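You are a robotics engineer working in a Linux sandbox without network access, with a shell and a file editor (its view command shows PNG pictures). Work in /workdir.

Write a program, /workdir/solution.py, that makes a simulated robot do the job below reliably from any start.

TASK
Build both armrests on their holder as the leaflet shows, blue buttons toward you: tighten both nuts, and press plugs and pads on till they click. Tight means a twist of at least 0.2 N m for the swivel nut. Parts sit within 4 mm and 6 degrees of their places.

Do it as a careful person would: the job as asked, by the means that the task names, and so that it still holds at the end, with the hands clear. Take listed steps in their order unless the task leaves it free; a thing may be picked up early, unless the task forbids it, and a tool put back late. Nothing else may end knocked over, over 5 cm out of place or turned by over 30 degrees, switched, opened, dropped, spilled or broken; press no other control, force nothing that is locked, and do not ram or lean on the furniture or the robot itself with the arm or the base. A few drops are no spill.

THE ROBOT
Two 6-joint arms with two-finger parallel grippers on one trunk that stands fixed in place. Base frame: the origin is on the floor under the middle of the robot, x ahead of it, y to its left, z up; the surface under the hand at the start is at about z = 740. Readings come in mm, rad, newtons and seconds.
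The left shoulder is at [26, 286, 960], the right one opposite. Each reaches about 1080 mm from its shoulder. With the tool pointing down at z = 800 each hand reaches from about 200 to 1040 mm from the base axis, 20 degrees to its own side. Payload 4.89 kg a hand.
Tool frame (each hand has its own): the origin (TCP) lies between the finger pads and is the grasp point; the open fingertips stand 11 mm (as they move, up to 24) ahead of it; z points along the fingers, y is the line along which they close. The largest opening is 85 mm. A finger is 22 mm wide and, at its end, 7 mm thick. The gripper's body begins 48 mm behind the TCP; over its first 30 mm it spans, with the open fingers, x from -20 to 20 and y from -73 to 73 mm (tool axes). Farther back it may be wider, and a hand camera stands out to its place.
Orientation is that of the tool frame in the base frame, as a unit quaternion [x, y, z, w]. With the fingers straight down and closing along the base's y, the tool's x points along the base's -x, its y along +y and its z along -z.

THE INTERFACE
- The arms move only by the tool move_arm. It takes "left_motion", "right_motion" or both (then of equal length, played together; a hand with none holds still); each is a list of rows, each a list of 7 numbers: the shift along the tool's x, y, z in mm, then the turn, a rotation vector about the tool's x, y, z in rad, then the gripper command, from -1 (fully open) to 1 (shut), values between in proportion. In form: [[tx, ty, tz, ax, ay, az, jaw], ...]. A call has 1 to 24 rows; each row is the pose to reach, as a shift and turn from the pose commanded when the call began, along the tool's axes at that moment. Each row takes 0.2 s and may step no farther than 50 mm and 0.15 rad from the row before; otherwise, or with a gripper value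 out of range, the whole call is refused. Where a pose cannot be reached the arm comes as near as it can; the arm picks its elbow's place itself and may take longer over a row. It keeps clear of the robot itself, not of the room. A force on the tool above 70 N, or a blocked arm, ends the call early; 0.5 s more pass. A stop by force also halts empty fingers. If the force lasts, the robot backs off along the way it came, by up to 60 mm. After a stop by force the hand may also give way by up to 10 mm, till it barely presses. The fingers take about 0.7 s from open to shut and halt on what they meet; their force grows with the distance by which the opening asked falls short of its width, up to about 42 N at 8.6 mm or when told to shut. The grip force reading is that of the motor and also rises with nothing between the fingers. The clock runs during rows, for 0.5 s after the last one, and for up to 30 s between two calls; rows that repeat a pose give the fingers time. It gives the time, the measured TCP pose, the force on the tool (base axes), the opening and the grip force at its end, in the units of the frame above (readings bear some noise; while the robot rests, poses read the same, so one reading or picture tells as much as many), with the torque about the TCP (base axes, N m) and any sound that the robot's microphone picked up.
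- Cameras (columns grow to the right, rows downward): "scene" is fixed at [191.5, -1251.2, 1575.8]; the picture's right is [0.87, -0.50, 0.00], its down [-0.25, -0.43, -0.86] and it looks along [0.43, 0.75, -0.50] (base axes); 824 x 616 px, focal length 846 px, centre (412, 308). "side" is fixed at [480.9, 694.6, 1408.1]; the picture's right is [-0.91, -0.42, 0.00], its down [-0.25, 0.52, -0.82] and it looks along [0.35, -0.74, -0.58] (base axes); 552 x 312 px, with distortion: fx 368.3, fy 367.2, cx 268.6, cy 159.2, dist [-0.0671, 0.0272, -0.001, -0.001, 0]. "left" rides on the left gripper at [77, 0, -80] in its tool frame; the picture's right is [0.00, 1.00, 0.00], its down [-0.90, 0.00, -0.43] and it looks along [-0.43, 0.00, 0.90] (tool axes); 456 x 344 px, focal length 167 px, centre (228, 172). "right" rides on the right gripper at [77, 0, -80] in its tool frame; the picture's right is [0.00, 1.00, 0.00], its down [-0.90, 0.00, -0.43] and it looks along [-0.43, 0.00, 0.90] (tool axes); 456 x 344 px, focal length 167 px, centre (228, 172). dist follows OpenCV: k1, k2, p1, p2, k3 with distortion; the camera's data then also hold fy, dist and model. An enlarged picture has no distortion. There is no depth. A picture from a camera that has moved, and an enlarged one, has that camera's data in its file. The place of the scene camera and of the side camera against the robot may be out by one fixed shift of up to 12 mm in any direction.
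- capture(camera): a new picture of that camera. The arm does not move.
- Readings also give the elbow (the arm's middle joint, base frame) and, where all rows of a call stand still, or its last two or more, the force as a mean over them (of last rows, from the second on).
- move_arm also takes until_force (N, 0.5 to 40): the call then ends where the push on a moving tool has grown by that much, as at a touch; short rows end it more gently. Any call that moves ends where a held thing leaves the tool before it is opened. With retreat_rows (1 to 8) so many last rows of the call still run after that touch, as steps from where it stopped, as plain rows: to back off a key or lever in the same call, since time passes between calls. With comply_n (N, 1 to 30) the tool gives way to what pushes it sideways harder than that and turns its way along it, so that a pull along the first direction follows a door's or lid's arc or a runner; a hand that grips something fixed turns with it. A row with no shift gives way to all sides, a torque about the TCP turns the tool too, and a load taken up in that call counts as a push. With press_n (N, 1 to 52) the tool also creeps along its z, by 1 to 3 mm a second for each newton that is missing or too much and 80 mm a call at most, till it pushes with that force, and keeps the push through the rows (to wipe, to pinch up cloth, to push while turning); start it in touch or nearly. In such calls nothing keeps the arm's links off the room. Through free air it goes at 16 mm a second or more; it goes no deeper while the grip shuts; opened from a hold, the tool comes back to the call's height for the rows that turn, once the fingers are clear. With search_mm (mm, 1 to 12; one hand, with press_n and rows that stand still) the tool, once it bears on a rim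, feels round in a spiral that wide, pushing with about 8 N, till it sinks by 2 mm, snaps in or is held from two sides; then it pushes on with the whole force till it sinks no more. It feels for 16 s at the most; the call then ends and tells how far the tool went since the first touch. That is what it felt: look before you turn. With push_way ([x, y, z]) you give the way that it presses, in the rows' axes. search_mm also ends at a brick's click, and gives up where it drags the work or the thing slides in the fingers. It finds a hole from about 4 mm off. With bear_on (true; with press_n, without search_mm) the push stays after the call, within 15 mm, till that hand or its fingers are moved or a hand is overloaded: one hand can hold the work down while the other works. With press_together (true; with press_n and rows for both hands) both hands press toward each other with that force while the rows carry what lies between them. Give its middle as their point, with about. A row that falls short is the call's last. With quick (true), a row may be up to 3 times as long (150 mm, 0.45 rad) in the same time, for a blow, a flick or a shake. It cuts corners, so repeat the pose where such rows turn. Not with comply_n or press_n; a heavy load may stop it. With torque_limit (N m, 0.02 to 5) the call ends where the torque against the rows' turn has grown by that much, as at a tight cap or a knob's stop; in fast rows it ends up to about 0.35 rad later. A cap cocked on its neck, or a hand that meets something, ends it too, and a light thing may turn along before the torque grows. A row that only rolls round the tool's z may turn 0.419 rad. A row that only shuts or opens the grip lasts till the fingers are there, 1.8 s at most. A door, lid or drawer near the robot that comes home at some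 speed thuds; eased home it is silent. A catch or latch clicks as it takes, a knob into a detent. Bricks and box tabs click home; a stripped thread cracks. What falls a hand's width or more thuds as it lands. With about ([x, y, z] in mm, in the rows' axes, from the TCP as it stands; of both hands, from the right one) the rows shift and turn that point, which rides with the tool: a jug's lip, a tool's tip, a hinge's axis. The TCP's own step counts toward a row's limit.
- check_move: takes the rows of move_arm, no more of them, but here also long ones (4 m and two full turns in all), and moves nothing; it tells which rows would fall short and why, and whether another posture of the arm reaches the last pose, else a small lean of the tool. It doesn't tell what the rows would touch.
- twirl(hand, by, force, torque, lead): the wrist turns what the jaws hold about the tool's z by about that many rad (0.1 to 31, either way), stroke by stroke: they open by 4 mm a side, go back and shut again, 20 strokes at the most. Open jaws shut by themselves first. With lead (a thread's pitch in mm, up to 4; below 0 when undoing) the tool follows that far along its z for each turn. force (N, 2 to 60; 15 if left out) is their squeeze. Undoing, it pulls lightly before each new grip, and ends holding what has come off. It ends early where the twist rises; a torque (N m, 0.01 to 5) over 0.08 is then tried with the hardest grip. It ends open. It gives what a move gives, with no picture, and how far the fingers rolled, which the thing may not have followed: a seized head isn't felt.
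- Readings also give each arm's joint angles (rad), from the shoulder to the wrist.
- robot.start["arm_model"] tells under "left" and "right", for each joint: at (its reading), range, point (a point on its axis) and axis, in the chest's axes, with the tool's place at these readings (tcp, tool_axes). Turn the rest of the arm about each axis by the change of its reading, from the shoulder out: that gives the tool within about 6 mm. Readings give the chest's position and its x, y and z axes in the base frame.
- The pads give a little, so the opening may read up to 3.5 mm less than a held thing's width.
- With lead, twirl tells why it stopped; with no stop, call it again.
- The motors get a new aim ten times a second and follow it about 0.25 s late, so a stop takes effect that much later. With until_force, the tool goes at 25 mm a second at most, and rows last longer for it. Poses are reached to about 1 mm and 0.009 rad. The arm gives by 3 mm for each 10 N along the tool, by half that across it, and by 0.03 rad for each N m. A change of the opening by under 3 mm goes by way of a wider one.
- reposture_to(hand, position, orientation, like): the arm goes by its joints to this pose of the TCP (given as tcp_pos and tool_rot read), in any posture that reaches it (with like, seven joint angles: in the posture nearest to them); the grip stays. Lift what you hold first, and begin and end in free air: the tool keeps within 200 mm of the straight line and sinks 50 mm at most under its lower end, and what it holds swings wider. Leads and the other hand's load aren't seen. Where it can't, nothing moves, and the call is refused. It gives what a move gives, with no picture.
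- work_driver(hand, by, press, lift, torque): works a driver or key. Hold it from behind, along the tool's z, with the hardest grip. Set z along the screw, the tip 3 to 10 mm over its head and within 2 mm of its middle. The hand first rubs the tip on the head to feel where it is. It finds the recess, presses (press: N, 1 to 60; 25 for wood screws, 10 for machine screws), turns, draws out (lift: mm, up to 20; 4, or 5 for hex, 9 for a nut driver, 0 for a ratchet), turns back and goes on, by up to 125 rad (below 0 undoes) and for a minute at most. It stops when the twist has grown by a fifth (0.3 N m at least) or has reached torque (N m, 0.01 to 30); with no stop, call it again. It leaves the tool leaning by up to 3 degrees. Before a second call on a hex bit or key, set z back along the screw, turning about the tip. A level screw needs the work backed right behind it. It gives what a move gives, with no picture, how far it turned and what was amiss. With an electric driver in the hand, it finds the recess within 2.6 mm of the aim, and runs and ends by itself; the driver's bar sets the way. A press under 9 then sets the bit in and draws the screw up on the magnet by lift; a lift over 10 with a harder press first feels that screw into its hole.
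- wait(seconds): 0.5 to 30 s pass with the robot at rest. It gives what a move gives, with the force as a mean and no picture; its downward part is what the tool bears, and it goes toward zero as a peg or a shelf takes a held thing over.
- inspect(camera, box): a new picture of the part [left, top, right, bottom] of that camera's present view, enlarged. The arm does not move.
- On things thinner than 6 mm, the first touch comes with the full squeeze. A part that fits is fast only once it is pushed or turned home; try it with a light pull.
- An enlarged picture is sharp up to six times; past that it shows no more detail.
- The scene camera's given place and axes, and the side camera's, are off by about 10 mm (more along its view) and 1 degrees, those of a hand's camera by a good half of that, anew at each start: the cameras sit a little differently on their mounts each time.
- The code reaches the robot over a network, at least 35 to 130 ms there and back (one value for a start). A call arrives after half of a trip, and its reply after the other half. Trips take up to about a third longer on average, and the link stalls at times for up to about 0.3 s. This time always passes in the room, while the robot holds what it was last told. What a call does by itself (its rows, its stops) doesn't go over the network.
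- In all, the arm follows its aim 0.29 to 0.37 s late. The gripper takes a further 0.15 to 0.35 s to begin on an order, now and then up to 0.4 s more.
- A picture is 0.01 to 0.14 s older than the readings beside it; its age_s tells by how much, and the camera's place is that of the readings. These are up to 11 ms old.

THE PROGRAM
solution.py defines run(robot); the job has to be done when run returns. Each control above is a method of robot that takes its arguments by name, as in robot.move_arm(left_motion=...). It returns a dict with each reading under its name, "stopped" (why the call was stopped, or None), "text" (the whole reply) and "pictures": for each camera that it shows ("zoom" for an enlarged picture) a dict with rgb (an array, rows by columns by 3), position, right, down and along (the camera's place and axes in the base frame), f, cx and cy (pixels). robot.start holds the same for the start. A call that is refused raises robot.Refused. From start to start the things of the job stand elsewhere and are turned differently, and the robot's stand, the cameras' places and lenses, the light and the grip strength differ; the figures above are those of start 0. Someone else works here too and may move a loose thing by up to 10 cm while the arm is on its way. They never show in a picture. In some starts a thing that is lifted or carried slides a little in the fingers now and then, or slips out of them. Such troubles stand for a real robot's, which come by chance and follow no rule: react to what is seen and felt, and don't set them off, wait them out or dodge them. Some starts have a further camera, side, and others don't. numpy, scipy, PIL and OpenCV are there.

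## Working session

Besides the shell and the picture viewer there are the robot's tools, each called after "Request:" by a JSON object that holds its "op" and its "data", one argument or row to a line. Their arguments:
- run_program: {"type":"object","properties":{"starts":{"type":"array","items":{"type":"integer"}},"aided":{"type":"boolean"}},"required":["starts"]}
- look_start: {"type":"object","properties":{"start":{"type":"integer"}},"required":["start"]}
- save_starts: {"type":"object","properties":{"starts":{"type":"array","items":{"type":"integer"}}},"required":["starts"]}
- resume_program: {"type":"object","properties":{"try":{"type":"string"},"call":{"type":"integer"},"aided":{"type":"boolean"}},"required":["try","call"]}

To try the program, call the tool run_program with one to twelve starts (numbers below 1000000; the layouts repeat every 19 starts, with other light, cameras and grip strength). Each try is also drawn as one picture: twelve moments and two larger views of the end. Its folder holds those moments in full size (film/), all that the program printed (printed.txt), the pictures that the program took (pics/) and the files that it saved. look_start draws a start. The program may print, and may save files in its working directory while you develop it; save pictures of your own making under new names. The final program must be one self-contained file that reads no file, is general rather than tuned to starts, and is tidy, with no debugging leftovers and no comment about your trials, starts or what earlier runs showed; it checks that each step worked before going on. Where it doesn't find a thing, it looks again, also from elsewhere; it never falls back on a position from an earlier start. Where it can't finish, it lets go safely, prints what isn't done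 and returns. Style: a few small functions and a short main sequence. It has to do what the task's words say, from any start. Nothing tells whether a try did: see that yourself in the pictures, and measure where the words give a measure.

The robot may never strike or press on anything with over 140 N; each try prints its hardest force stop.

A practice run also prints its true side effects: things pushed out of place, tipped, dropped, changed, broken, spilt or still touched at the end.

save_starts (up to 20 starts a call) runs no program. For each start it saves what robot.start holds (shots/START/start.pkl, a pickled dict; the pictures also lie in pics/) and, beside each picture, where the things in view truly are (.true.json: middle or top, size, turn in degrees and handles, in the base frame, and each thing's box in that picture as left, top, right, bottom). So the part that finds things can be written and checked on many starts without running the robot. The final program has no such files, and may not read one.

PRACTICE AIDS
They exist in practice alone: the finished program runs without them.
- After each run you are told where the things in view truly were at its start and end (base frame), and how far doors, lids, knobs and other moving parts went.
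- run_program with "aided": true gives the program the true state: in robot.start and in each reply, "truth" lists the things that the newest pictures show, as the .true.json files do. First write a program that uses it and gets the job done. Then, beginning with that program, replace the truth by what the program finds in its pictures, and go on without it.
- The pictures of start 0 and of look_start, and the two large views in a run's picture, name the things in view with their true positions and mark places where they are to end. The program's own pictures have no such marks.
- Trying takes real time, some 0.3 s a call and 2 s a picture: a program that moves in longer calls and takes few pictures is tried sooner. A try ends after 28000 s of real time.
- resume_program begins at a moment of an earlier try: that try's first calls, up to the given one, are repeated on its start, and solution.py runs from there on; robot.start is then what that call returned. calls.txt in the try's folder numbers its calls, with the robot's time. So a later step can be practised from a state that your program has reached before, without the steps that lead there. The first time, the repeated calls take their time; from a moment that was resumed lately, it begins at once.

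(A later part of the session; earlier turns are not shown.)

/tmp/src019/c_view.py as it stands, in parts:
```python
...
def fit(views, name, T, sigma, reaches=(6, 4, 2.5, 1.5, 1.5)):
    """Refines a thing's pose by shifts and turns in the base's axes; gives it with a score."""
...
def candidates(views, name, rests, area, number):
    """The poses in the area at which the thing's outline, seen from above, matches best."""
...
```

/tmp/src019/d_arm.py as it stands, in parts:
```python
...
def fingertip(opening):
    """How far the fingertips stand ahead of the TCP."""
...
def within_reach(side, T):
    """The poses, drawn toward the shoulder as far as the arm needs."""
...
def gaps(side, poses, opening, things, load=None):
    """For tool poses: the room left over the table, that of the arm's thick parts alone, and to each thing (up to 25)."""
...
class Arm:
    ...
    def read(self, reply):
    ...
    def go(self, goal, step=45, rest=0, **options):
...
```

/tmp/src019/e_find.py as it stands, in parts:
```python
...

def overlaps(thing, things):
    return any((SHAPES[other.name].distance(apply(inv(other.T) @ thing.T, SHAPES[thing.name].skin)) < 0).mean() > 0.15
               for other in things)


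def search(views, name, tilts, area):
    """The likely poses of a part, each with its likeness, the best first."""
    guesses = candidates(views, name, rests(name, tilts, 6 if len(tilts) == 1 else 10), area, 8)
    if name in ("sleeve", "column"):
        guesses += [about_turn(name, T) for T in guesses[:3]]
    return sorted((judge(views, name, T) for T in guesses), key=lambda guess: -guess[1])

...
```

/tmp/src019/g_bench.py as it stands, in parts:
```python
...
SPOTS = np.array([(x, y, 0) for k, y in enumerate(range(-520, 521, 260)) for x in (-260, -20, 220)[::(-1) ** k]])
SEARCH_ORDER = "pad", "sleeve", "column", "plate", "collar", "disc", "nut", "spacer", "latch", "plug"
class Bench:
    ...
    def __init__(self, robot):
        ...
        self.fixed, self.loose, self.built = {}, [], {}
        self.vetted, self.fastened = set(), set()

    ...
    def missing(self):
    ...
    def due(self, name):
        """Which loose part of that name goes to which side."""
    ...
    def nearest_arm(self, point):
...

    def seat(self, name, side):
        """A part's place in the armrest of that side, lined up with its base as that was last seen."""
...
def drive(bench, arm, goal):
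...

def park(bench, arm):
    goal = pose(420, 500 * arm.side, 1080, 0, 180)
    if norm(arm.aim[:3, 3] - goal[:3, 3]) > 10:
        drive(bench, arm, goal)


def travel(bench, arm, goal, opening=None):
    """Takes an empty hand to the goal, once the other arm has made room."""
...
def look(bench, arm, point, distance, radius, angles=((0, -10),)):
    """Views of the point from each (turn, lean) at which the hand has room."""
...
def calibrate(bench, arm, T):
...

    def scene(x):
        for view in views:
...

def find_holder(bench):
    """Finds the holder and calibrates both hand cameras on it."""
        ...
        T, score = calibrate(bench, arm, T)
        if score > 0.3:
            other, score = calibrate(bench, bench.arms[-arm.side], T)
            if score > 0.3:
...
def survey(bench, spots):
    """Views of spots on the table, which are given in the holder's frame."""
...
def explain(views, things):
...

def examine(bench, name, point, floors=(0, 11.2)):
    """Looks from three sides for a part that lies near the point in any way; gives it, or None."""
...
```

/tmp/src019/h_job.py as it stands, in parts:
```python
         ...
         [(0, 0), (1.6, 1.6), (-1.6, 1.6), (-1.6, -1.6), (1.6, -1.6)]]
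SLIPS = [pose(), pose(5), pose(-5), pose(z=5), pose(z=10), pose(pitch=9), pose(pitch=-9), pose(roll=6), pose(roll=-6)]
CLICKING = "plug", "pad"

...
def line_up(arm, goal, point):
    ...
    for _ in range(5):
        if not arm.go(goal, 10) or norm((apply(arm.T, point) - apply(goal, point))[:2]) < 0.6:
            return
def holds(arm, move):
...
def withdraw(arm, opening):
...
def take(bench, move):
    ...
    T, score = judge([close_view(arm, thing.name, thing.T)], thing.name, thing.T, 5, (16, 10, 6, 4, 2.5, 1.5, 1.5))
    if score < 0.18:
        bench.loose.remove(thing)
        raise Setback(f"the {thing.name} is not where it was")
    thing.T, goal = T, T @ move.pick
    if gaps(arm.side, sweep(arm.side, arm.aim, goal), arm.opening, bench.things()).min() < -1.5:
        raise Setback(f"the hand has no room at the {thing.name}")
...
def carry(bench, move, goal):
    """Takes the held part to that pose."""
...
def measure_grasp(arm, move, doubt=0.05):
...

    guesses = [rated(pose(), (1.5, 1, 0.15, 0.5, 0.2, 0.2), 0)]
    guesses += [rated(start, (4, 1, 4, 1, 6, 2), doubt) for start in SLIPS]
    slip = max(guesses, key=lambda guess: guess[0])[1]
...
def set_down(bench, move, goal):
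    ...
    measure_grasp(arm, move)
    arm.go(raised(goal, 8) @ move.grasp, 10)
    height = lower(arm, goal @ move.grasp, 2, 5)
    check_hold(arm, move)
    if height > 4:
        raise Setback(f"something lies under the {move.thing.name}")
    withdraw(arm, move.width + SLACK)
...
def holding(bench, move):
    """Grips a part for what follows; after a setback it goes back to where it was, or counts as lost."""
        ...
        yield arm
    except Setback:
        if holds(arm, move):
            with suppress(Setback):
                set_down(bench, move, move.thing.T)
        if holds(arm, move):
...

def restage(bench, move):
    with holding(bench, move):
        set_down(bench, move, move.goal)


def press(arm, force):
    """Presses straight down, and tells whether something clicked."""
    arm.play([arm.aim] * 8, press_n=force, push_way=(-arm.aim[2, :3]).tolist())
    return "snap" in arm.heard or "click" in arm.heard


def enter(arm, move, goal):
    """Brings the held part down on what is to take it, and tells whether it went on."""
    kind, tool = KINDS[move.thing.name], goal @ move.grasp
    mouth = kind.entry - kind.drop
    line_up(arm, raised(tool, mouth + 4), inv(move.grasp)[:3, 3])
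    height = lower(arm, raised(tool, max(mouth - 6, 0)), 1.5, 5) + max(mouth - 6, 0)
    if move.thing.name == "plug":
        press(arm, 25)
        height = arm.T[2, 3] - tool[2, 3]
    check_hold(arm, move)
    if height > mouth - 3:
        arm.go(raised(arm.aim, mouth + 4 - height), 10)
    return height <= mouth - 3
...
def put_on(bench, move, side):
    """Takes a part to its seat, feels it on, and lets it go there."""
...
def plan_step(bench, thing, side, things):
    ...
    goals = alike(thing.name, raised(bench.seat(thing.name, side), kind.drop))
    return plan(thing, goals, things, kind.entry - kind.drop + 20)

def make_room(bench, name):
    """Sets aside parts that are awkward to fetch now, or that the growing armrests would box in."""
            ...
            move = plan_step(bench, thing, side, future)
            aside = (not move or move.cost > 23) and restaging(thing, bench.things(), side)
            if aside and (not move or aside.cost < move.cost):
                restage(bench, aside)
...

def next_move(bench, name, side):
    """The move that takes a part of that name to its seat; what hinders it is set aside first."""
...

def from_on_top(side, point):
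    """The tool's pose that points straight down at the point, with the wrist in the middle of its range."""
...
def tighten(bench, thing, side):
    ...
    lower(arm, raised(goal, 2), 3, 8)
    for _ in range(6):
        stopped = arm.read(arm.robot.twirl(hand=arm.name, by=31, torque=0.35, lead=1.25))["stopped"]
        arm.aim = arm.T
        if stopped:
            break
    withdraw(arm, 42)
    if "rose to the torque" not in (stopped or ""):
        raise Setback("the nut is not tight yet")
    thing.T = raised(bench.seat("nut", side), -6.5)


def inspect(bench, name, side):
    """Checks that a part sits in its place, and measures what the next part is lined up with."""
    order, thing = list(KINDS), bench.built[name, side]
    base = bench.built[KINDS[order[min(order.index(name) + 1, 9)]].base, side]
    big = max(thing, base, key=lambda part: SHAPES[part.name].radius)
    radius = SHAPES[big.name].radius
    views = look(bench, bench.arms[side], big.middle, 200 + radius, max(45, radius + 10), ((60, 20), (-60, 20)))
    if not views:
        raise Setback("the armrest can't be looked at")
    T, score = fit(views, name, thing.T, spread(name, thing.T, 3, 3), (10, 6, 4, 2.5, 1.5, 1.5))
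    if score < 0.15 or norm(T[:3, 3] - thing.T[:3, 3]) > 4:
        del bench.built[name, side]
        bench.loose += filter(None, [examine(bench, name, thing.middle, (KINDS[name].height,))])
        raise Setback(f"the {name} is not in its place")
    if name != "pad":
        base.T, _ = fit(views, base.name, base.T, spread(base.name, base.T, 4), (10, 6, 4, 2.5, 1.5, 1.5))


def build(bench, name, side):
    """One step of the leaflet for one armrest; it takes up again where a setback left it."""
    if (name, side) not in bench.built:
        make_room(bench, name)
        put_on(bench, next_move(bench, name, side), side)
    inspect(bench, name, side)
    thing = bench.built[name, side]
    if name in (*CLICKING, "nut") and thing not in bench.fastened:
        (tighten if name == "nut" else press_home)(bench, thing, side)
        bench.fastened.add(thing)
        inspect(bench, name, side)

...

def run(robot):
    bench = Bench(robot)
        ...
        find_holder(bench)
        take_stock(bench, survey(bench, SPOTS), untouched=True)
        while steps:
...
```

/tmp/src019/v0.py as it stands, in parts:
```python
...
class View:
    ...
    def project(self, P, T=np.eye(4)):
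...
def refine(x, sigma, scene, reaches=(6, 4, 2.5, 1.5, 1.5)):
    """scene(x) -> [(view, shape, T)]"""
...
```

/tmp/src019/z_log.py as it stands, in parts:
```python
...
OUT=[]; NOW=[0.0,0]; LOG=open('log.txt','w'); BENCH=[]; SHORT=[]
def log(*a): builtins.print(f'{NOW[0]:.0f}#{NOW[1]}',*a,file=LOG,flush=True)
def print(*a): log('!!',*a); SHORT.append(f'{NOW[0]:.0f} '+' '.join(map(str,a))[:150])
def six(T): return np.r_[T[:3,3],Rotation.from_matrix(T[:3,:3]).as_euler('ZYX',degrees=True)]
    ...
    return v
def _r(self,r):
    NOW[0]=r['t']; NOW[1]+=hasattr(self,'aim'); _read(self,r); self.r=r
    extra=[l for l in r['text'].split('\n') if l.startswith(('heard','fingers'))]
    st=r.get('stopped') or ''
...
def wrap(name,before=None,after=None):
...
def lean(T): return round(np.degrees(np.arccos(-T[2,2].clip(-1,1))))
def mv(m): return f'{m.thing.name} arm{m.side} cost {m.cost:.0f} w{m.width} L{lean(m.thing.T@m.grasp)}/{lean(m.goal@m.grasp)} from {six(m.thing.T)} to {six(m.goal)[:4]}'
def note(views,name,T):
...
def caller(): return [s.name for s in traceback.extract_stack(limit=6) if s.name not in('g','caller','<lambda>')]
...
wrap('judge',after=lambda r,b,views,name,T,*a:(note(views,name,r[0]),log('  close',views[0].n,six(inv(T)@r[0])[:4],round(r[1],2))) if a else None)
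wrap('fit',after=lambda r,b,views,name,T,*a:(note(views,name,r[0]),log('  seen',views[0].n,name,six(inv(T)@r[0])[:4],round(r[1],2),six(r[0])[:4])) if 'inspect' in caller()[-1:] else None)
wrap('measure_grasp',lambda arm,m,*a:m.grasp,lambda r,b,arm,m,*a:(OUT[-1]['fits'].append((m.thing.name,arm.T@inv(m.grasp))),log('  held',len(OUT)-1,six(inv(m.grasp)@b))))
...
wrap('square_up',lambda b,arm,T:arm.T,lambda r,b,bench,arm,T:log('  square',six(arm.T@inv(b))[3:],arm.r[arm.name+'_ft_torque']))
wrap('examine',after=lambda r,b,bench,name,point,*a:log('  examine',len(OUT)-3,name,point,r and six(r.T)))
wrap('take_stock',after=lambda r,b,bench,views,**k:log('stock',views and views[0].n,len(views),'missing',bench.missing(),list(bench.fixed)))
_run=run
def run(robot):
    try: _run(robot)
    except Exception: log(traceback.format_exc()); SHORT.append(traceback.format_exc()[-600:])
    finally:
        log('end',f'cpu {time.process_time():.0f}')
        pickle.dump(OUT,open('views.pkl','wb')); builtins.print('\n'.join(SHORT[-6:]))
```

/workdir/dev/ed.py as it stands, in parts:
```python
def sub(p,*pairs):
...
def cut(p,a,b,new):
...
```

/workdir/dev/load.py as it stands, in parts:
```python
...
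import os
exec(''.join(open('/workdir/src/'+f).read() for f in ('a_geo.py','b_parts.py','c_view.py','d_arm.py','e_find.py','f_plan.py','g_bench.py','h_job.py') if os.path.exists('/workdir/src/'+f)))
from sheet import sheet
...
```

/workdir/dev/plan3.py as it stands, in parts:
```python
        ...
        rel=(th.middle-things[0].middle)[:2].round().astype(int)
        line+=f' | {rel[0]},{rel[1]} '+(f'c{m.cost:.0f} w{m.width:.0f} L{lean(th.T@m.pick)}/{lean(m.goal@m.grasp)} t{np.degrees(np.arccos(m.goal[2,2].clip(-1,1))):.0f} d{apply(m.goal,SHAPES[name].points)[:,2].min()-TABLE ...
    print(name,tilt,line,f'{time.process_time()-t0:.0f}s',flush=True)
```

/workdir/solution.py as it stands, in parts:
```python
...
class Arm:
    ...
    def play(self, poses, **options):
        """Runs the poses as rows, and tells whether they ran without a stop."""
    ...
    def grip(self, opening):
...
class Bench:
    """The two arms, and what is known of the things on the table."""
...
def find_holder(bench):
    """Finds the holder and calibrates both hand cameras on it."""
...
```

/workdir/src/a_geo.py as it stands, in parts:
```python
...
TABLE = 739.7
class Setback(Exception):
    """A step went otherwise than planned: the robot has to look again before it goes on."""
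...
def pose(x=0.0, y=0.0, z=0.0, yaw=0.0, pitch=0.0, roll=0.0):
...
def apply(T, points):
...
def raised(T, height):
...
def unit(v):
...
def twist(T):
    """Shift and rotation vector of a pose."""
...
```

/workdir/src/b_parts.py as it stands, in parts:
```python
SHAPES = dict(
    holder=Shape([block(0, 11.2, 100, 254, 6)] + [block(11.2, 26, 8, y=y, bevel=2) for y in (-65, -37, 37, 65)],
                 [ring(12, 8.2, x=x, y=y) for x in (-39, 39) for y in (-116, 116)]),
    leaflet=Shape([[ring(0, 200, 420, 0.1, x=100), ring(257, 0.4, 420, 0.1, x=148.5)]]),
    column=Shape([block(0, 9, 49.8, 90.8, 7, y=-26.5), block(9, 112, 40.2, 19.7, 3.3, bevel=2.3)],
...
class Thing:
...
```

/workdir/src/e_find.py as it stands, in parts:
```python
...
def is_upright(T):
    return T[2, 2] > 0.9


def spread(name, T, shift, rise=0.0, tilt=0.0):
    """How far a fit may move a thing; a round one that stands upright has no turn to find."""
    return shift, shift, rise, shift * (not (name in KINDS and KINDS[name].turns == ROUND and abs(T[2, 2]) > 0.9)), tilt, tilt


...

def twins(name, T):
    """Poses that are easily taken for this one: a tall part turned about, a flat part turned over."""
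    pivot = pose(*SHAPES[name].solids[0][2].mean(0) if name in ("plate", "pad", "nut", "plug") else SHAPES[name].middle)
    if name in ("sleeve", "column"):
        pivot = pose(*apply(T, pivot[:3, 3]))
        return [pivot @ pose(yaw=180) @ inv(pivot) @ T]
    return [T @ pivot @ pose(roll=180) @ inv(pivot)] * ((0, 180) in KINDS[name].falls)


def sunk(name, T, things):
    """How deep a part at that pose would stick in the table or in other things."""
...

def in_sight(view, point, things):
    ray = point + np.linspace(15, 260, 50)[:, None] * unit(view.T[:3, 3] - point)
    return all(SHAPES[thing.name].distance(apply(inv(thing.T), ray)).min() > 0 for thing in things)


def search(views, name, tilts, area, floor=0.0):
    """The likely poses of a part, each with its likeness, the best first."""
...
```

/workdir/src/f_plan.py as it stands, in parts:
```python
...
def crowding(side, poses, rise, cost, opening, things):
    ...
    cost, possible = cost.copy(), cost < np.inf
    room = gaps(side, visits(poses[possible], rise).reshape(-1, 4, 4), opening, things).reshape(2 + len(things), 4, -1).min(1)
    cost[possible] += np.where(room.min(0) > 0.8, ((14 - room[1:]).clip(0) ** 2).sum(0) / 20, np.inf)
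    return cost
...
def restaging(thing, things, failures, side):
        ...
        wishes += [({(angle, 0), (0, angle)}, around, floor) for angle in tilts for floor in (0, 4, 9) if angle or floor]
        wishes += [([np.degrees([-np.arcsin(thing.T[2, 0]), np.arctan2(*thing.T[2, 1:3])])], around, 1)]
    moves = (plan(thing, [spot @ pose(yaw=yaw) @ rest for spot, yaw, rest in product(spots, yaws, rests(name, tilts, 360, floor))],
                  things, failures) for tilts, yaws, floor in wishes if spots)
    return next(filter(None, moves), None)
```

```bash
cd /workdir; cat > /tmp/e.py <<'EOF'
exec(open('dev/ed.py').read())
cut('e_find.py','def sunk','def in_sight','''def overlaps(thing, things):
    return any((SHAPES[other.name].distance(apply(inv(other.T) @ thing.T, SHAPES[thing.name].skin)) < 0).mean() > 0.15
               for other in things)


def clearance(points, things):
    """How far the points stay from the things; below zero if they stick in one."""
    return min(SHAPES[thing.name].distance(apply(inv(thing.T), points)).min() for thing in things)


''')
cut('e_find.py','def in_sight','def search','''def in_sight(view, point, things):
    return clearance(point + np.linspace(15, 260, 50)[:, None] * unit(view.T[:3, 3] - point), things) > 0


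''')
cut('e_find.py','def twins','def overlaps','''def twins(name, T):
    """Poses that are easily taken for this one: a tall part turned about, a flat part turned over."""
    if name in ("sleeve", "column"):
        pivot = pose(*apply(T, SHAPES[name].middle))
        return [pivot @ pose(yaw=180) @ inv(pivot) @ T]
    pivot = pose(*SHAPES[name].solids[0][2].mean(0))
    return [T @ pivot @ pose(roll=180) @ inv(pivot)] * ((0, 180) in KINDS[name].falls)


''')
sub('e_find.py',('''    return T[2, 2] > 0.9
''','''    return T[2, 2] > 0.9


def stands(thing):
    """Whether a part stands upright on the table itself."""
    return thing.T[2, 2] > 0.995 and thing.T[2, 3] < TABLE + 4
'''))
sub('f_plan.py',('''    room = gaps(side, visits(poses[possible], rise).reshape(-1, 4, 4), opening, things).reshape(2 + len(things), 4, -1).min(1)
''','''    passed = np.r_[visits(poses[possible], rise), [within_reach(side, raised(poses[possible], up)) for up in (75, 130)]]
    room = gaps(side, passed.reshape(-1, 4, 4), opening, things).reshape(2 + len(things), len(passed), -1).min(1)
'''),
('''        wishes += [([np.degrees([-np.arcsin(thing.T[2, 0]), np.arctan2(*thing.T[2, 1:3])])], around, 1)]
''',''),
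('''    return next(filter(None, moves), None)
''','''    return next(filter(None, moves), None)


def shoving(thing, things):
    """The arm's side and the tool's first and last pose for pushing a part, with shut fingers, to where it has more room."""
    skin, others = apply(thing.T, SHAPES[thing.name].skin), [other for other in things if other is not thing]
    tools = np.array([pose(z=3 + 11 * np.sin(np.radians(abs(lean))), yaw=yaw, pitch=180 - lean) @ pose(z=-fingertip(0))
                      for yaw in range(0, 360, 30) for lean in (-40, -20, 0, 20, 40, 55)])
    best, least = None, np.inf
    for heading in range(0, 360, 20):
        way = pose(yaw=heading)[:3, 0]
        end = thing.middle + 90 * way
        if min(clearance(skin + k * way + [0, 0, 3], others) for k in range(10, 100, 10)) < 0:
            continue
        behind = thing.middle + way * (((skin - thing.middle) @ way).min() - 15)
        path = np.array([pose(*(behind + k * way)[:2], max(skin[:, 2].min(), TABLE)) @ tools for k in (0, 25, 50, 75, 100)])
        for side in (1, -1):
            cost = 0.05 * abs(norm(end[:2] - [60, 420 * side]) - 560) - 0.4 * min(clearance(end[None] + [0, 0, 70], others), 200)
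            cost = strain(side, path[-1], 30, strain(side, path[0], 30, np.full(len(tools), cost), 0), 0)
            for k, poses in enumerate(path):
                cost = crowding(side, poses, 30, np.where(cost < least, cost, np.inf), 0, others if k else things)
            if cost.min() < least:
                best, least = (side, *path[[0, -1], cost.argmin()]), cost.min()
    return best
'''))
sub('g_bench.py',('self.vetted, self.fastened = set(), set()','self.vetted, self.fastened, self.failures = set(), set(), Counter()'),
('''    def seat(self''','''    def ledges(self, point, radius):
        """The heights over the table of the faces on which a part may lie that close to the point."""
        near = [thing for thing in (self.fixed["holder"], *self.built.values())
                if norm((thing.middle - point)[:2]) < norm(SHAPES[thing.name].half[:2]) + radius]
        return sorted({0} | {round(thing.T[2, 3] + z - TABLE) for thing in near for z in SHAPES[thing.name].ledges})

    def seat(self'''))
cut('g_bench.py','    def scene(x):','def find_holder','''    def attempt(mount):
        def scene(x):
            for view in views:
                view.T = view.given @ mount @ pose(*x[:6])
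            return [(view, SHAPES["holder"], T @ pose(*x[6:])) for view in views]

        x, score = refine(scene, (4, 4, 4, 1, 1, 1, 10, 10, 0.3, 3), (20, 14, 9, 6, 4, 2.5, 1.5, 1.5))
        return mount @ pose(*x[:6]), T @ pose(x[6], x[7], 0, x[9]), score

    arm.mount, T, score = max(map(attempt, (pose(), pose(7, 7), pose(7, -7), pose(-7, 7), pose(-7, -7))), key=lambda guess: guess[2])
    return T, score


''')
sub('g_bench.py',('''            if score > 0.3:
                bench.fixed''','''            if score > 0.3 and norm(T - other) < 2.5:
                bench.fixed'''))
cut('g_bench.py','def examine',None,'''def examine(bench, name, point):
    """Looks from three sides for a part that lies near the point in any way, and notes it if it is there."""
    shape, things = SHAPES[name], bench.things()
    span = max(45, 0.8 * shape.radius)
    views = look(bench, bench.nearest_arm(point), point, 300 + shape.radius, 10 + span + shape.radius, ((0, -10), (70, 20), (-70, 20)))
    explain(views, things)

    def rated(T, rise=0.0, tilt=0.0):
        seeing = [view for view in views if in_sight(view, apply(T, shape.middle), things)]
        if not seeing:
            return 0, T
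        T, _ = fit(seeing, name, T, spread(name, T, 4, rise, tilt), (8, 5, 3, 2, 1.5, 1.5))
        score, skin = sum(likeness(view, name, T) for view in seeing) / max(len(seeing), 1.4), apply(T, shape.skin)
        return score - 0.04 * bool(tilt) - 0.1 * (min(skin[:, 2].min() - TABLE, clearance(skin, things)) < -3.5), T

    floors = [z for z in bench.ledges(point, span) if -20 < point[2] - TABLE - z < shape.radius + 15]
    guesses = [T for tilt, floor in product(UPRIGHT + KINDS[name].falls, floors) if views
               for T in candidates(views, name, rests(name, [tilt], 6, floor), point[:2] + [[-span], [span]], 2)]
    guesses = sorted(map(rated, guesses), key=lambda guess: -guess[0])[:4]
    guesses += [rated(T, 8, 10) for _, T in guesses]
    guesses += [rated(twin, *free) for _, T in guesses for twin in twins(name, T) for free in ((), (8, 10))]
    score, T = max(guesses, key=lambda guess: guess[0], default=(0, None))
    if score > 0.22:
        bench.loose.append(Thing(name, T))


def take_stock(bench):
    """Surveys the table for the leaflet and the parts, which all stand upright at first."""
    views, holder = survey(bench, SPOTS), bench.fixed["holder"]
    explain(views, [holder])
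    T, score = find_leaflet(views, holder)
    if score < 0.2:
        T, score = find_leaflet(views + survey(bench, np.array([(300, y, 0) for y in (-200, 0, 200)])), holder)
    bench.fixed["leaflet"] = Thing("leaflet", T)
    explain(views, [bench.fixed["leaflet"]])
    for name in SEARCH_ORDER:
        for T, score in search(views, name, UPRIGHT, holder.middle[:2] + WORKTOP)[:4]:
            if name in bench.missing() and score > 0.28 and not overlaps(Thing(name, T), bench.things()):
                bench.loose.append(Thing(name, T))
                explain(views, bench.loose[-1:])
    if bench.missing():
        update(bench, survey(bench, SPOTS * [1, 0.85, 0] + [80, 130, 0]))


def update(bench, views, area=WORKTOP, floors=(0,)):
    """Forgets the parts that the views show to be gone, and searches the views for those that are missing."""
    for thing in list(bench.loose):
        others = [other for other in bench.things() if other is not thing]
        seeing = [view for view in views if view.holds(view.project(SHAPES[thing.name].skin, thing.T)).all()
                  and in_sight(view, thing.middle, others)]
        if seeing and judge(seeing, thing.name, thing.T)[1] < 0.17:
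            bench.loose.remove(thing)
    explain(views, bench.things())
    for name, floor in product(bench.missing(), floors):
        if name in bench.missing():
            for T, score in search(views, name, UPRIGHT + KINDS[name].falls, bench.fixed["holder"].middle[:2] + area, floor)[:3]:
                thing = Thing(name, T)
                if name in bench.missing() and score > 0.17 and not overlaps(thing, [*bench.loose, *bench.built.values()]):
                    examine(bench, name, thing.middle)
        explain(views, bench.loose)


def search_armrests(bench):
    """Looks all round the armrests for parts that have fallen on them or on the holder."""
    for side in (-1, 1):
        point = apply(bench.fixed["holder"].T, [0, 95 * side, 70])
        if bench.missing():
            floors = bench.ledges(point, 0)
            views = look(bench, bench.arms[side], point, 380, 170, ((0, -15), (75, 25), (0, 30), (-75, 25)))
            update(bench, views, np.array([[-150, -150], [150, 150]]) + [0, 95 * side], sorted({*floors[:3], *floors[-3:]}))


def look_again(bench, point):
    """Looks over the table round the point, then farther and from elsewhere as long as a part is missing."""
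    here = apply(inv(bench.fixed["holder"].T), point) * [1, 1, 0]
    update(bench, survey(bench, np.array([here, *sorted(SPOTS, key=lambda spot: norm(spot - here))[:3]])))
    if norm(here) < 300:
        search_armrests(bench)
    for spots in (SPOTS, SPOTS * [1, 0.85, 0] + [80, 130, 0], SPOTS * [1, 0.85, 0] - [80, 130, 0]):
        if bench.missing():
            update(bench, survey(bench, spots))
    search_armrests(bench)
''')
sub('h_job.py',
('''SLIPS = [pose(), pose(5), pose(-5), pose(z=5), pose(z=10), pose(pitch=9), pose(pitch=-9), pose(roll=6), pose(roll=-6)]
''','''SWINGS = [pose(5), pose(-5), pose(pitch=9), pose(pitch=-9), pose(pitch=20), pose(pitch=-20), pose(roll=6), pose(roll=-6)]
'''),
('for start in SLIPS]','for start in SWINGS + slides]'),
('''    guesses = [rated(pose(), (1.5''','''    slides = [pose(*-depth * arm.T[2, :3]) for depth in (0, 4, 8, 15, 24)]
    guesses = [rated(pose(), (1.5'''),
('if not arm.go(goal, 10) or norm','if not arm.go(goal, 10, until_force=10) or norm'),
('''    if score < 0.18:
        bench.loose.remove(thing)
        raise Setback(f"the {thing.name} is not where it was")
    thing.T, goal = T, T @ move.pick
''','''    if score < (0.11 if norm(T - thing.T) < 3 else 0.22):
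        bench.loose.remove(thing)
        raise Setback(f"the {thing.name} is not where it was")
    thing.T, goal = T, T @ move.pick
'''),
('arm.go(raised(goal, 8) @ move.grasp, 10)','arm.go(raised(goal, 8) @ move.grasp, 10, until_force=8)'),
('''    if height > 4:
''','''    if height > 5 + 10 * (not is_upright(goal)):
'''),
('''    except Setback:
        if holds(arm, move):
            with''','''    except Setback:
        bench.failures[move.thing.name, move.side, move.width] += 1
        if holds(arm, move):
            with'''),
('''def restage(bench, move):
    with holding(bench, move):
        set_down(bench, move, move.goal)
''','''def restage(bench, move):
    stood = stands(move.thing)
    with holding(bench, move):
        set_down(bench, move, move.goal)
    if not stood:
        bench.loose.remove(move.thing)
        examine(bench, move.thing.name, move.thing.middle)


def shove(bench, thing):
    """Pushes a part out of a place where no hand can grip it."""
    found = shoving(thing, bench.things())
    if not found:
        raise Setback(f"the hands can't get at the {thing.name}")
    side, start, end = found
    arm = bench.arms[side]
    travel(bench, arm, backed(start), 0)
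    if arm.go(backed(start, 0.4), 10, until_force=8) and arm.go(start, 3, until_force=8):
        arm.go(end, 5, until_force=12)
    withdraw(arm, 0)
    bench.loose.remove(thing)
    examine(bench, thing.name, thing.middle + (end - start)[:3, 3] * np.clip(norm((arm.T - backed(start))[:2, 3]) / 100 - 0.1, 0, 1))
'''),
('return plan(thing, goals, things, kind','return plan(thing, goals, things, bench.failures, kind'),
('restaging(thing, bench.things(), side)\n            if aside','restaging(thing, bench.things(), bench.failures, side)\n            if aside'))
cut('h_job.py','def next_move','def from_on_top','''def set_aside(bench, things, side):
    """Takes the first of these parts that a hand can get at to a free spot; failing that, it pushes the first one."""
    move = next(filter(None, (restaging(thing, bench.things(), bench.failures, side) for thing in things)), None)
    if move:
        restage(bench, move)
    else:
        shove(bench, things[0])


def next_move(bench, name, side):
    """The move that takes a part of that name to its seat, once fallen parts are stood up and nothing hinders it."""
    for _ in range(8):
        if bench.missing():
            raise Setback(f"a {bench.missing()[0]} is missing")
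        fallen = [thing for thing in bench.loose if not stands(thing)]
        if fallen:
            set_aside(bench, fallen[:1], bench.nearest_arm(fallen[0].middle).side)
            continue
        make_room(bench, name)
        part = bench.due(name)[side]
        move = plan_step(bench, part, side, bench.things())
        if move:
            return move
        near = [thing for thing in bench.loose if norm(thing.middle - part.middle) < SHAPES[thing.name].radius + 90]
        set_aside(bench, sorted(near, key=lambda thing: norm(thing.middle - part.middle)), side)
    raise Setback(f"the {name} is still out of reach")


''')
cut('h_job.py','    for _ in range(6):\n        stopped','def run(robot)','''    for _ in range(6):
        stopped = arm.read(arm.robot.twirl(hand=arm.name, by=31, torque=0.35, lead=1.25))["stopped"] or ""
        arm.aim = arm.T
        if stopped:
            break
    withdraw(arm, 42)
    slipped_at = re.search(r"slip, at about ([\\d.]+) N m", stopped)
    tight = "rose to the torque" in stopped or (slipped_at and float(slipped_at[1]) > 0.25)
    thing.T = raised(bench.seat("nut", side), -6.5 if tight else -3.5)
    if not tight:
        raise Setback("the nut is not tight yet")


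def inspect(bench, name, side, least=0.1):
    """Checks that a part sits in its place, and measures what the next part is lined up with."""
    order, thing = list(KINDS), bench.built[name, side]
    base = thing if name == order[-1] else bench.built[KINDS[order[order.index(name) + 1]].base, side]
    big = max(thing, base, key=lambda part: SHAPES[part.name].radius)
    radius, reaches = SHAPES[big.name].radius, (10, 6, 4, 2.5, 1.5, 1.5)

    def refit(part, rise):
        starts = pose(), pose(4), pose(-4), pose(z=rise), pose(z=-rise)
        return max((fit(views, part.name, start @ part.T, spread(part.name, part.T, 4, rise), reaches) for start in starts),
                   key=lambda guess: guess[1])[0]

    for distance, angles in ((200, ((60, 20), (-60, 20))), (280, ((0, 30), (80, 15), (-80, 15)))):
        views = look(bench, bench.arms[side], big.middle, distance + radius, max(45, radius + 10), angles)
        if len(views) > 1:
            T = refit(thing, 4)
            off, score = twist(inv(thing.T) @ T), np.mean([likeness(view, name, T) for view in views])
            if score > least and norm(off[:2]) < 7 and abs(off[2]) < 4.5 and abs(off[5]) < 0.2:
                base.T = refit(base, 0)
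                return
    del bench.built[name, side]
    examine(bench, name, thing.middle)
    raise Setback(f"the {name} is not in its place")


def build(bench, name, side):
    """One step of the leaflet for one armrest; it takes up again where a setback left it."""
    if (name, side) not in bench.built:
        put_on(bench, next_move(bench, name, side), side)
    inspect(bench, name, side)
    thing = bench.built[name, side]
    if name in (*CLICKING, "nut") and thing not in bench.fastened:
        (tighten if name == "nut" else press_home)(bench, thing, side)
        bench.fastened.add(thing)
        inspect(bench, name, side)


def take_bearings(bench, name, side):
    """Finds out how things stand after a setback; a part that was lost over its seat may have fallen into it."""
    point = max(bench.arms.values(), key=lambda arm: norm(arm.T - parked(arm))).T[:3, 3]
    seat = bench.seat(name, side)
    if name in bench.missing() and (name, side) not in bench.built and norm((point - seat[:3, 3])[:2]) < 130:
        bench.built[name, side] = Thing(name, seat)
        with suppress(Setback):
            inspect(bench, name, side, least=0.17)
    look_again(bench, point)


def persist(bench, name, side):
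    for attempt in range(10):
        try:
            if attempt:
                take_bearings(bench, name, side)
                if bench.missing():
                    break
            return build(bench, name, side)
        except Setback as setback:
            print(f"Looking again: {setback}.")
    raise Setback(f"a {bench.missing()[0]} is not to be found" if bench.missing() else f"the {name} has failed too often")


''')
sub('h_job.py',('take_stock(bench, survey(bench, SPOTS), untouched=True)','take_stock(bench)'))
sub('g_bench.py',('''def park(bench, arm):
    goal = pose(420, 500 * arm.side, 1080, 0, 180)
    if norm(arm.aim[:3, 3] - goal[:3, 3]) > 10:
        drive(bench, arm, goal)
''','''def parked(arm):
    return pose(420, 500 * arm.side, 1080, 0, 180)


def park(bench, arm):
    if norm(arm.aim - parked(arm)) > 10:
        drive(bench, arm, parked(arm))
'''))
EOF
python /tmp/e.py; bash mk.sh
python - <<'EOF'
s=open('/workdir/dev/plan3.py').read()
s=s.replace("if m else 'NONE')","if m else shv(th,b))").replace("rng=np","""def shv(th,b):
    t=time.process_time(); r=shoving(th,b.things())
    return f'shove {(r[2]-r[1])[:2,3].round()} L{lean(r[1])} {time.process_time()-t:.0f}s' if r else 'NONE'
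rng=np""",1)
open('/workdir/dev/plan3.py','w').write(s)
EOF
export OMP_NUM_THREADS=1 OPENBLAS_NUM_THREADS=1; (N=7 timeout 400 python dev/plan3.py latch nut plug > /tmp/p1.txt 2>&1 &); N=6 timeout 400 python dev/plan3.py spacer disc plate column ; sleep 15; cat /tmp/p1.txt
```

```text
1357 ../final.py
spacer (0, 90)  | -191,-89 c34 w22 L31/60 t0 d9 | -73,255 c47 w22 L29/60 t0 d4 | -18,138 NONE | -100,372 c28 w22 L50/40 t0 d4 | -117,-104 shove [-50. -87.] L20 4s | -86,-52 shove [-77. -64.] L20 4s 17s
disc (0, 90)  | -163,-124 c49 w40 L51/40 t0 d0 | -232,234 c28 w40 L60/30 t0 d0 | -44,331 c30 w40 L50/40 t0 d0 | 110,-136 c45 w40 L21/70 t0 d9 | 24,166 shove [-100.    0.] L20 2s | 27,434 c37 w40 L33/60 t0 d9 19s
plate (0, 180)  | 185,160 c42 w48 L30/75 t75 d0 | 72,-239 c46 w48 L60/75 t45 d4 | 81,-259 c46 w48 L60/75 t45 d4 | 22,270 c43 w48 L60/75 t45 d9 | 97,-184 c63 w48 L42/65 t75 d0 | 134,373 c45 w48 L60/75 t45 d4 18s
plate (0, 157)  | 43,225 c53 w48 L39/65 t75 d-0 | 201,-261 c53 w48 L39/65 t75 d0 | 80,302 c56 w48 L30/75 t75 d0 | -101,118 shove [-17.  98.] L20 1s | 92,-158 shove [-50. -87.] L20 2s | 69,-255 c53 w48 L39/65 t75 d0 20s
plate (0, 90)  | -28,-247 c49 w10 L60/30 t0 d0 | 195,-236 shove [ 94. -34.] L40 2s | 148,-272 c49 w10 L60/30 t0 d0 | 153,-314 c50 w10 L60/30 t0 d0 | 68,325 shove [77. 64.] L0 2s | 163,293 shove [50. 87.] L20 2s 28s
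column (93, 0)  | 195,366 c26 w20 L23/70 t0 d0 | -95,-180 c25 w20 L23/70 t0 d0 | 264,387 c27 w20 L23/70 t0 d0 | -234,-141 c25 w20 L23/70 t0 d0 | 215,-425 shove [ 94. -34.] L20 2s | -217,219 c25 w20 L23/70 t0 d0 10s
column (-93, 0)  | 104,323 c26 w20 L23/70 t0 d0 | -151,-534 c25 w20 L23/70 t0 d0 | 184,-299 NONE | 27,314 c28 w20 L23/70 t0 d0 | 149,349 c26 w20 L23/70 t0 d0 | 70,215 c31 w20 L43/50 t0 d0 6s
column (0, -95)  | 193,213 shove [-50. -87.] L40 1s | 185,-277 c37 w40 L26/70 t0 d0 | -22,413 shove [-50. -87.] L0 1s | 117,-19 c29 w40 L25/70 t0 d0 | 211,-314 c40 w40 L55/40 t0 d0 | 32,383 c31 w40 L25/70 t0 d0 9s
column (0, 121)  | 239,-336 c36 w40 L51/70 t0 d-0 | -26,-321 c40 w40 L61/60 t0 d0 | 134,336 c28 w40 L1/75 t45 d0 | -26,-397 c35 w40 L51/70 t0 d0 | -113,-330 c35 w40 L51/70 t0 d0 | -72,-131 c36 w40 L51/70 t0 d-0 9s
latch (0, 90)  | -130,97 c27 w16 L30/60 t0 d1 | 13,220 shove [-100.    0.] L40 3s | -7,137 NONE | -40,209 shove [ 94. -34.] L40 1s | -188,85 c29 w16 L30/60 t0 d1 | -62,109 NONE | -116,-163 c40 w16 L50/40 t0 d1 19s
nut (0, 50)  | -70,-213 c16 w26 L30/20 t0 d0 | -77,-205 c15 w26 L30/20 t0 d0 | 2,160 c36 w26 L21/60 t0 d0 | 186,-299 c17 w26 L0/50 t0 d0 | 5,-163 c15 w26 L30/20 t0 d0 | -24,-160 c51 w26 L26/60 t0 d0 | 140,-364 c15 w26 L30/20 t0 d0 25s
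nut (0, 90)  | 119,-92 NONE | 110,217 shove [17. 98.] L0 2s | -55,-235 c38 w26 L31/60 t0 d0 | 67,-255 c29 w26 L30/60 t0 d0 | -31,363 c28 w26 L30/60 t0 d0 | -69,207 c30 w26 L30/60 t0 d0 | 31,-178 c28 w26 L30/60 t0 d0 18s
nut (0, 180)  | -91,-324 c34 w26 L60/45 t75 d4 | -106,267 c34 w26 L60/45 t75 d4 | -107,-53 c35 w26 L60/45 t75 d4 | -135,179 c34 w26 L60/45 t75 d4 | 200,-352 c34 w26 L60/45 t75 d4 | -45,-292 c34 w26 L60/45 t75 d4 | -98,78 c35 w26 L60/45 t75 d4 34s
plug (0, 90)  | 75,-59 shove [17. 98.] L20 1s | -41,159 c31 w45 L30/60 t0 d0 | 81,-337 NONE | -72,-224 c40 w45 L31/60 t0 d0 | -60,211 c51 w45 L33/60 t0 d4 | 77,202 shove [50. 87.] L0 1s | -75,-162 c32 w45 L40/50 t0 d0 23s
plug (90, 0)  | 73,-130 shove [50. 87.] L20 2s | -110,-132 c27 w23 L31/60 t0 d0 | -56,368 c21 w23 L30/60 t0 d0 | 65,-337 c22 w23 L40/50 t0 d-0 | 139,405 c28 w23 L41/50 t0 d0 | 129,214 shove [ 50. -87.] L20 2s | -106,462 c21 w23 L30/60 t0 d0 15s
plug (0, 65)  | 144,-41 c39 w45 L15/60 t0 d0 | -66,173 c21 w45 L5/60 t0 d0 | 117,35 c20 w45 L5/60 t0 d0 | -143,120 c19 w45 L5/60 t0 d0 | -115,228 c19 w45 L5/60 t0 d0 | 8,228 c19 w45 L5/60 t0 d0 | 109,113 c48 w45 L17/50 t0 d0 9s
plug (61, 0)  | -113,-135 c16 w23 L1/60 t0 d0 | -39,386 c23 w23 L61/0 t0 d0 | -73,59 c18 w23 L1/60 t0 d0 | -177,-247 c15 w23 L1/60 t0 d0 | 84,320 c24 w23 L11/50 t0 d0 | -98,-272 c16 w23 L21/40 t0 d0 | -139,45 c15 w23 L1/60 t0 d0 7s
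```

```bash
cd /workdir; cat > /tmp/e.py <<'EOF'
exec(open('dev/ed.py').read())
cut('f_plan.py','    best, least = None, np.inf\n    for heading',None,'''    best, least = None, np.inf
    for length, heading in product((100, 50), range(0, 360, 20)):
        way = pose(yaw=heading)[:3, 0]
        end = thing.middle + (length - 10) * way
        if min(clearance(skin + k * way + [0, 0, 3], others) for k in range(10, length, 10)) < 0:
            continue
        behind = thing.middle + way * (((skin - thing.middle) @ way).min() - 14)
        path = np.array([pose(*(behind + k * way)[:2], max(skin[:, 2].min(), TABLE)) @ tools for k in range(0, length + 1, 25)])
        for side in (1, -1):
            cost = 0.05 * abs(norm(end[:2] - [60, 420 * side]) - 560) - 0.4 * min(clearance(end[None] + [0, 0, 70], others), 200)
            cost = strain(side, path[-1], 30, strain(side, path[0], 30, np.full(len(tools), cost - length), 0), 0)
            for poses, obstacles in ((path[0], things), (path[-1], others)):
                cost = crowding(side, poses, 30, np.where(cost < least, cost, np.inf), 0, obstacles)
            for k in cost.argsort()[:5]:
                if cost[k] < least and gaps(side, path[:, k], 0, others).min() > 0.8:
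                    best, least = (side, path[0, k], path[-1, k]), cost[k]
    return best
''')
sub('h_job.py',('''    withdraw(arm, 0)
    bench.loose.remove(thing)
    examine(bench, thing.name, thing.middle + (end - start)[:3, 3] * np.clip(norm((arm.T - backed(start))[:2, 3]) / 100 - 0.1, 0, 1))
''','''    pushed = (arm.T - start)[:3, 3] * [0.9, 0.9, 0]
    withdraw(arm, 0)
    bench.loose.remove(thing)
    examine(bench, thing.name, thing.middle + pushed)
'''))
s=open('src/z_log.py').read().split('\n')
s=[l for l in s if not l.startswith(("wrap('fit'","wrap('examine'","wrap('take_stock'"))]
i=s.index('_run=run')
s[i:i]='''wrap('likeness',after=lambda r,b,view,name,T:(note([view],name,T),log('  seen',view.n,name,six(T)[:4],round(r,2))) if 'inspect' in caller()[-2:] else None)
wrap('inspect',after=lambda r,b,bench,name,side,**k:log('  inspected',name,k or ''))
def truth(name):
    r=LAST[0]
    return [(np.round(t['centre']).tolist(),np.round(t.get('size',0)).tolist()) for t in r.get('truth',[]) if t['name'].endswith(name)] if r else ''
def _ex(r,b,bench,name,point):
    new=bench.loose[b:]
    for t in new:
        for o in OUT[-3:]: o['fits'].append((name,t.T))
    log('  examine',len(OUT)-3,name,point.round(),[(six(t.T),t.middle.round()) for t in new],f'cpu {time.process_time():.0f}',truth(name))
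wrap('examine',lambda bench,*a:len(bench.loose),_ex)
wrap('take_stock',after=lambda r,b,bench:log('stock missing',bench.missing(),list(bench.fixed)))
wrap('update',after=lambda r,b,bench,views,*a:log('update',views and views[0].n,len(views),a[1:],'missing',bench.missing(),f'cpu {time.process_time():.0f}'))
wrap('search',after=lambda r,b,views,name,tilts,*a:log('    search',name,a[1:],[(apply(T,SHAPES[name].middle).round().tolist(),round(s,2)) for T,s in r[:3]]) if len(tilts)>1 else None)
wrap('shoving',after=lambda r,b,thing,things:log('shove',thing.name,thing.middle,r and (r[0],six(r[1]),r[2][:3,3])))'''.split('\n')
s='\n'.join(s).replace('OUT=[];','OUT=[]; LAST=[None]; CAP=[2900];').replace("def _r(self,r):\n","def _r(self,r):\n    if r['t']>CAP[0]: raise RuntimeError('time cap')\n")
s=s.replace("def run(robot):\n","""def run(robot):
    _i=robot.inspect
    def _insp(**k): LAST[0]=_i(**k); return LAST[0]
    class R:
        inspect=staticmethod(_insp)
        def __getattr__(s,n): return getattr(robot0,n)
    robot0,robot=robot,R()
""").replace("{six(m.goal)[:4]}","{six(m.goal)}")
open('src/z_log.py','w').write(s)
EOF
python /tmp/e.py
cat > src/z_drop.py <<'EOF'


def _run(robot):
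    CAP[0]=1150
    bench=Bench(robot); find_holder(bench); take_stock(bench)
    rng=np.random.default_rng(int(abs(robot.start['left_tcp_pos'][1])*10+abs(robot.start['right_tcp_pos'][0])*1000))
    for name in rng.choice(list(KINDS),8,replace=False,p=np.array([2,1,3,2,2,.7,3,.7,3,2.6])/20):
        name=str(name); log('==== drop',name); t0=NOW[0]
        side=int(rng.choice([-1,1])); thing=bench.due(name)[side]
        move=restaging(thing,bench.things(),bench.failures,side)
        if not move: continue
        try:
            with holding(bench,move) as arm:
                h=rng.uniform(70,130); carry(bench,move,raised(move.goal,h+30))
                if name in ('plate','pad'): G=arm.aim@pose(roll=rng.choice([-1,1])*rng.uniform(45,60)); G=raised(G,20)
                else: G=arm.aim@pose(pitch=rng.uniform(20,50),roll=rng.uniform(-35,35)) if lean(arm.aim)<15 else arm.aim
                if gaps(arm.side,G[None],move.width,bench.things())[1:].min()>10: arm.go(G,25,rest=2)
                log('drop at',six(arm.T@inv(move.grasp))); arm.grip(move.width+25); arm.play([arm.aim]*3)
                bench.loose.remove(thing)
        except Setback as e: print('harness',e)
        for attempt in range(5):
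            try:
                look_again(bench,max(bench.arms.values(),key=lambda arm:norm(arm.T-parked(arm))).T[:3,3])
                if bench.missing(): break
                for _ in range(5):
                    fallen=[t for t in bench.loose if not stands(t)]
                    if bench.missing(): raise Setback('missing')
                    if not fallen: break
                    set_aside(bench,fallen[:1],bench.nearest_arm(fallen[0].middle).side)
                break
            except Setback as e: log('!!',e)
        bad=[t for t in bench.loose if not stands(t)]
        print(name,'OK' if not bad and not bench.missing() else f'FAIL {bench.missing()}',round(NOW[0]-t0))
        if bench.missing(): return
        for t in bad: bench.loose.remove(t); bench.fixed[len(bench.fixed)]=t
EOF
sed -i "s/SHORT\[-6:\]/SHORT[-8:]/" src/z_log.py; bash mk.sh; cat src/z_drop.py >> solution.py; python -m pyflakes solution.py | grep -v "redefinition\|imports"; export OMP_NUM_THREADS=1 OPENBLAS_NUM_THREADS=1; (N=7 timeout 400 python dev/plan3.py latch > /tmp/p1.txt 2>&1 &); python dev/seat1.py 019_start{96,100,101,102,111} 018_start19; cat /tmp/p1.txt
```

```text
1359 ../final.py
column 12 present min [ 0.36  0.02 -2.15  0.36] max [0.5  0.06 0.2  0.49] | absent max [0 0] near [0 0]
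collar 12 present min [ 0.23  0.01 -1.7   0.23] max [0.32 0.07 0.6  0.32] | absent max [0.14 0.14] near [0.14 0.14]
plug 12 present min [ 0.26  0.02 -0.97  0.26] max [0.49 0.06 1.69 0.49] | absent max [0.24 0.13] near [0.21 0.1 ]
sleeve 12 present min [ 0.41  0.01 -1.64  0.41] max [0.56 0.04 0.54 0.56] | absent max [0.06 0.02] near [0.06 0.02]
latch 12 present min [ 0.37  0.02 -1.08  0.37] max [0.49 0.08 0.89 0.47] | absent max [0.25 0.01] near [0.19 0.01]
disc 12 present min [ 0.46  0.   -2.1   0.44] max [0.65 0.06 0.69 0.64] | absent max [0.18 0.06] near None
plate 11 present min [ 0.37  0.02 -1.2   0.37] max [0.51 0.06 0.15 0.51] | absent max [0.11 0.1 ] near [0.1 0.1]
spacer 10 present min [ 0.35  0.02 -0.6   0.35] max [0.48 0.07 0.99 0.47] | absent max [0.13 0.01] near [0.13 0.01]
nut 10 present min [0.38 0.01 0.02 0.38] max [0.5  0.06 1.45 0.49] | absent max [0.14 0.01] near [0.14 0.01]
pad 10 present min [ 0.55  0.01 -0.4   0.55] max [0.74 0.06 1.36 0.74] | absent max [0.24 0.14] near [0.24 0.14]
latch (0, 90)  | -130,97 c27 w16 L30/60 t0 d1 | 13,220 shove [-100.    0.] L0 2s | -7,137 NONE | -40,209 shove [ 94. -34.] L40 1s | -188,85 c29 w16 L30/60 t0 d1 | -62,109 NONE | -116,-163 c40 w16 L50/40 t0 d1 15s
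python3.13: No module named pyflakes
```

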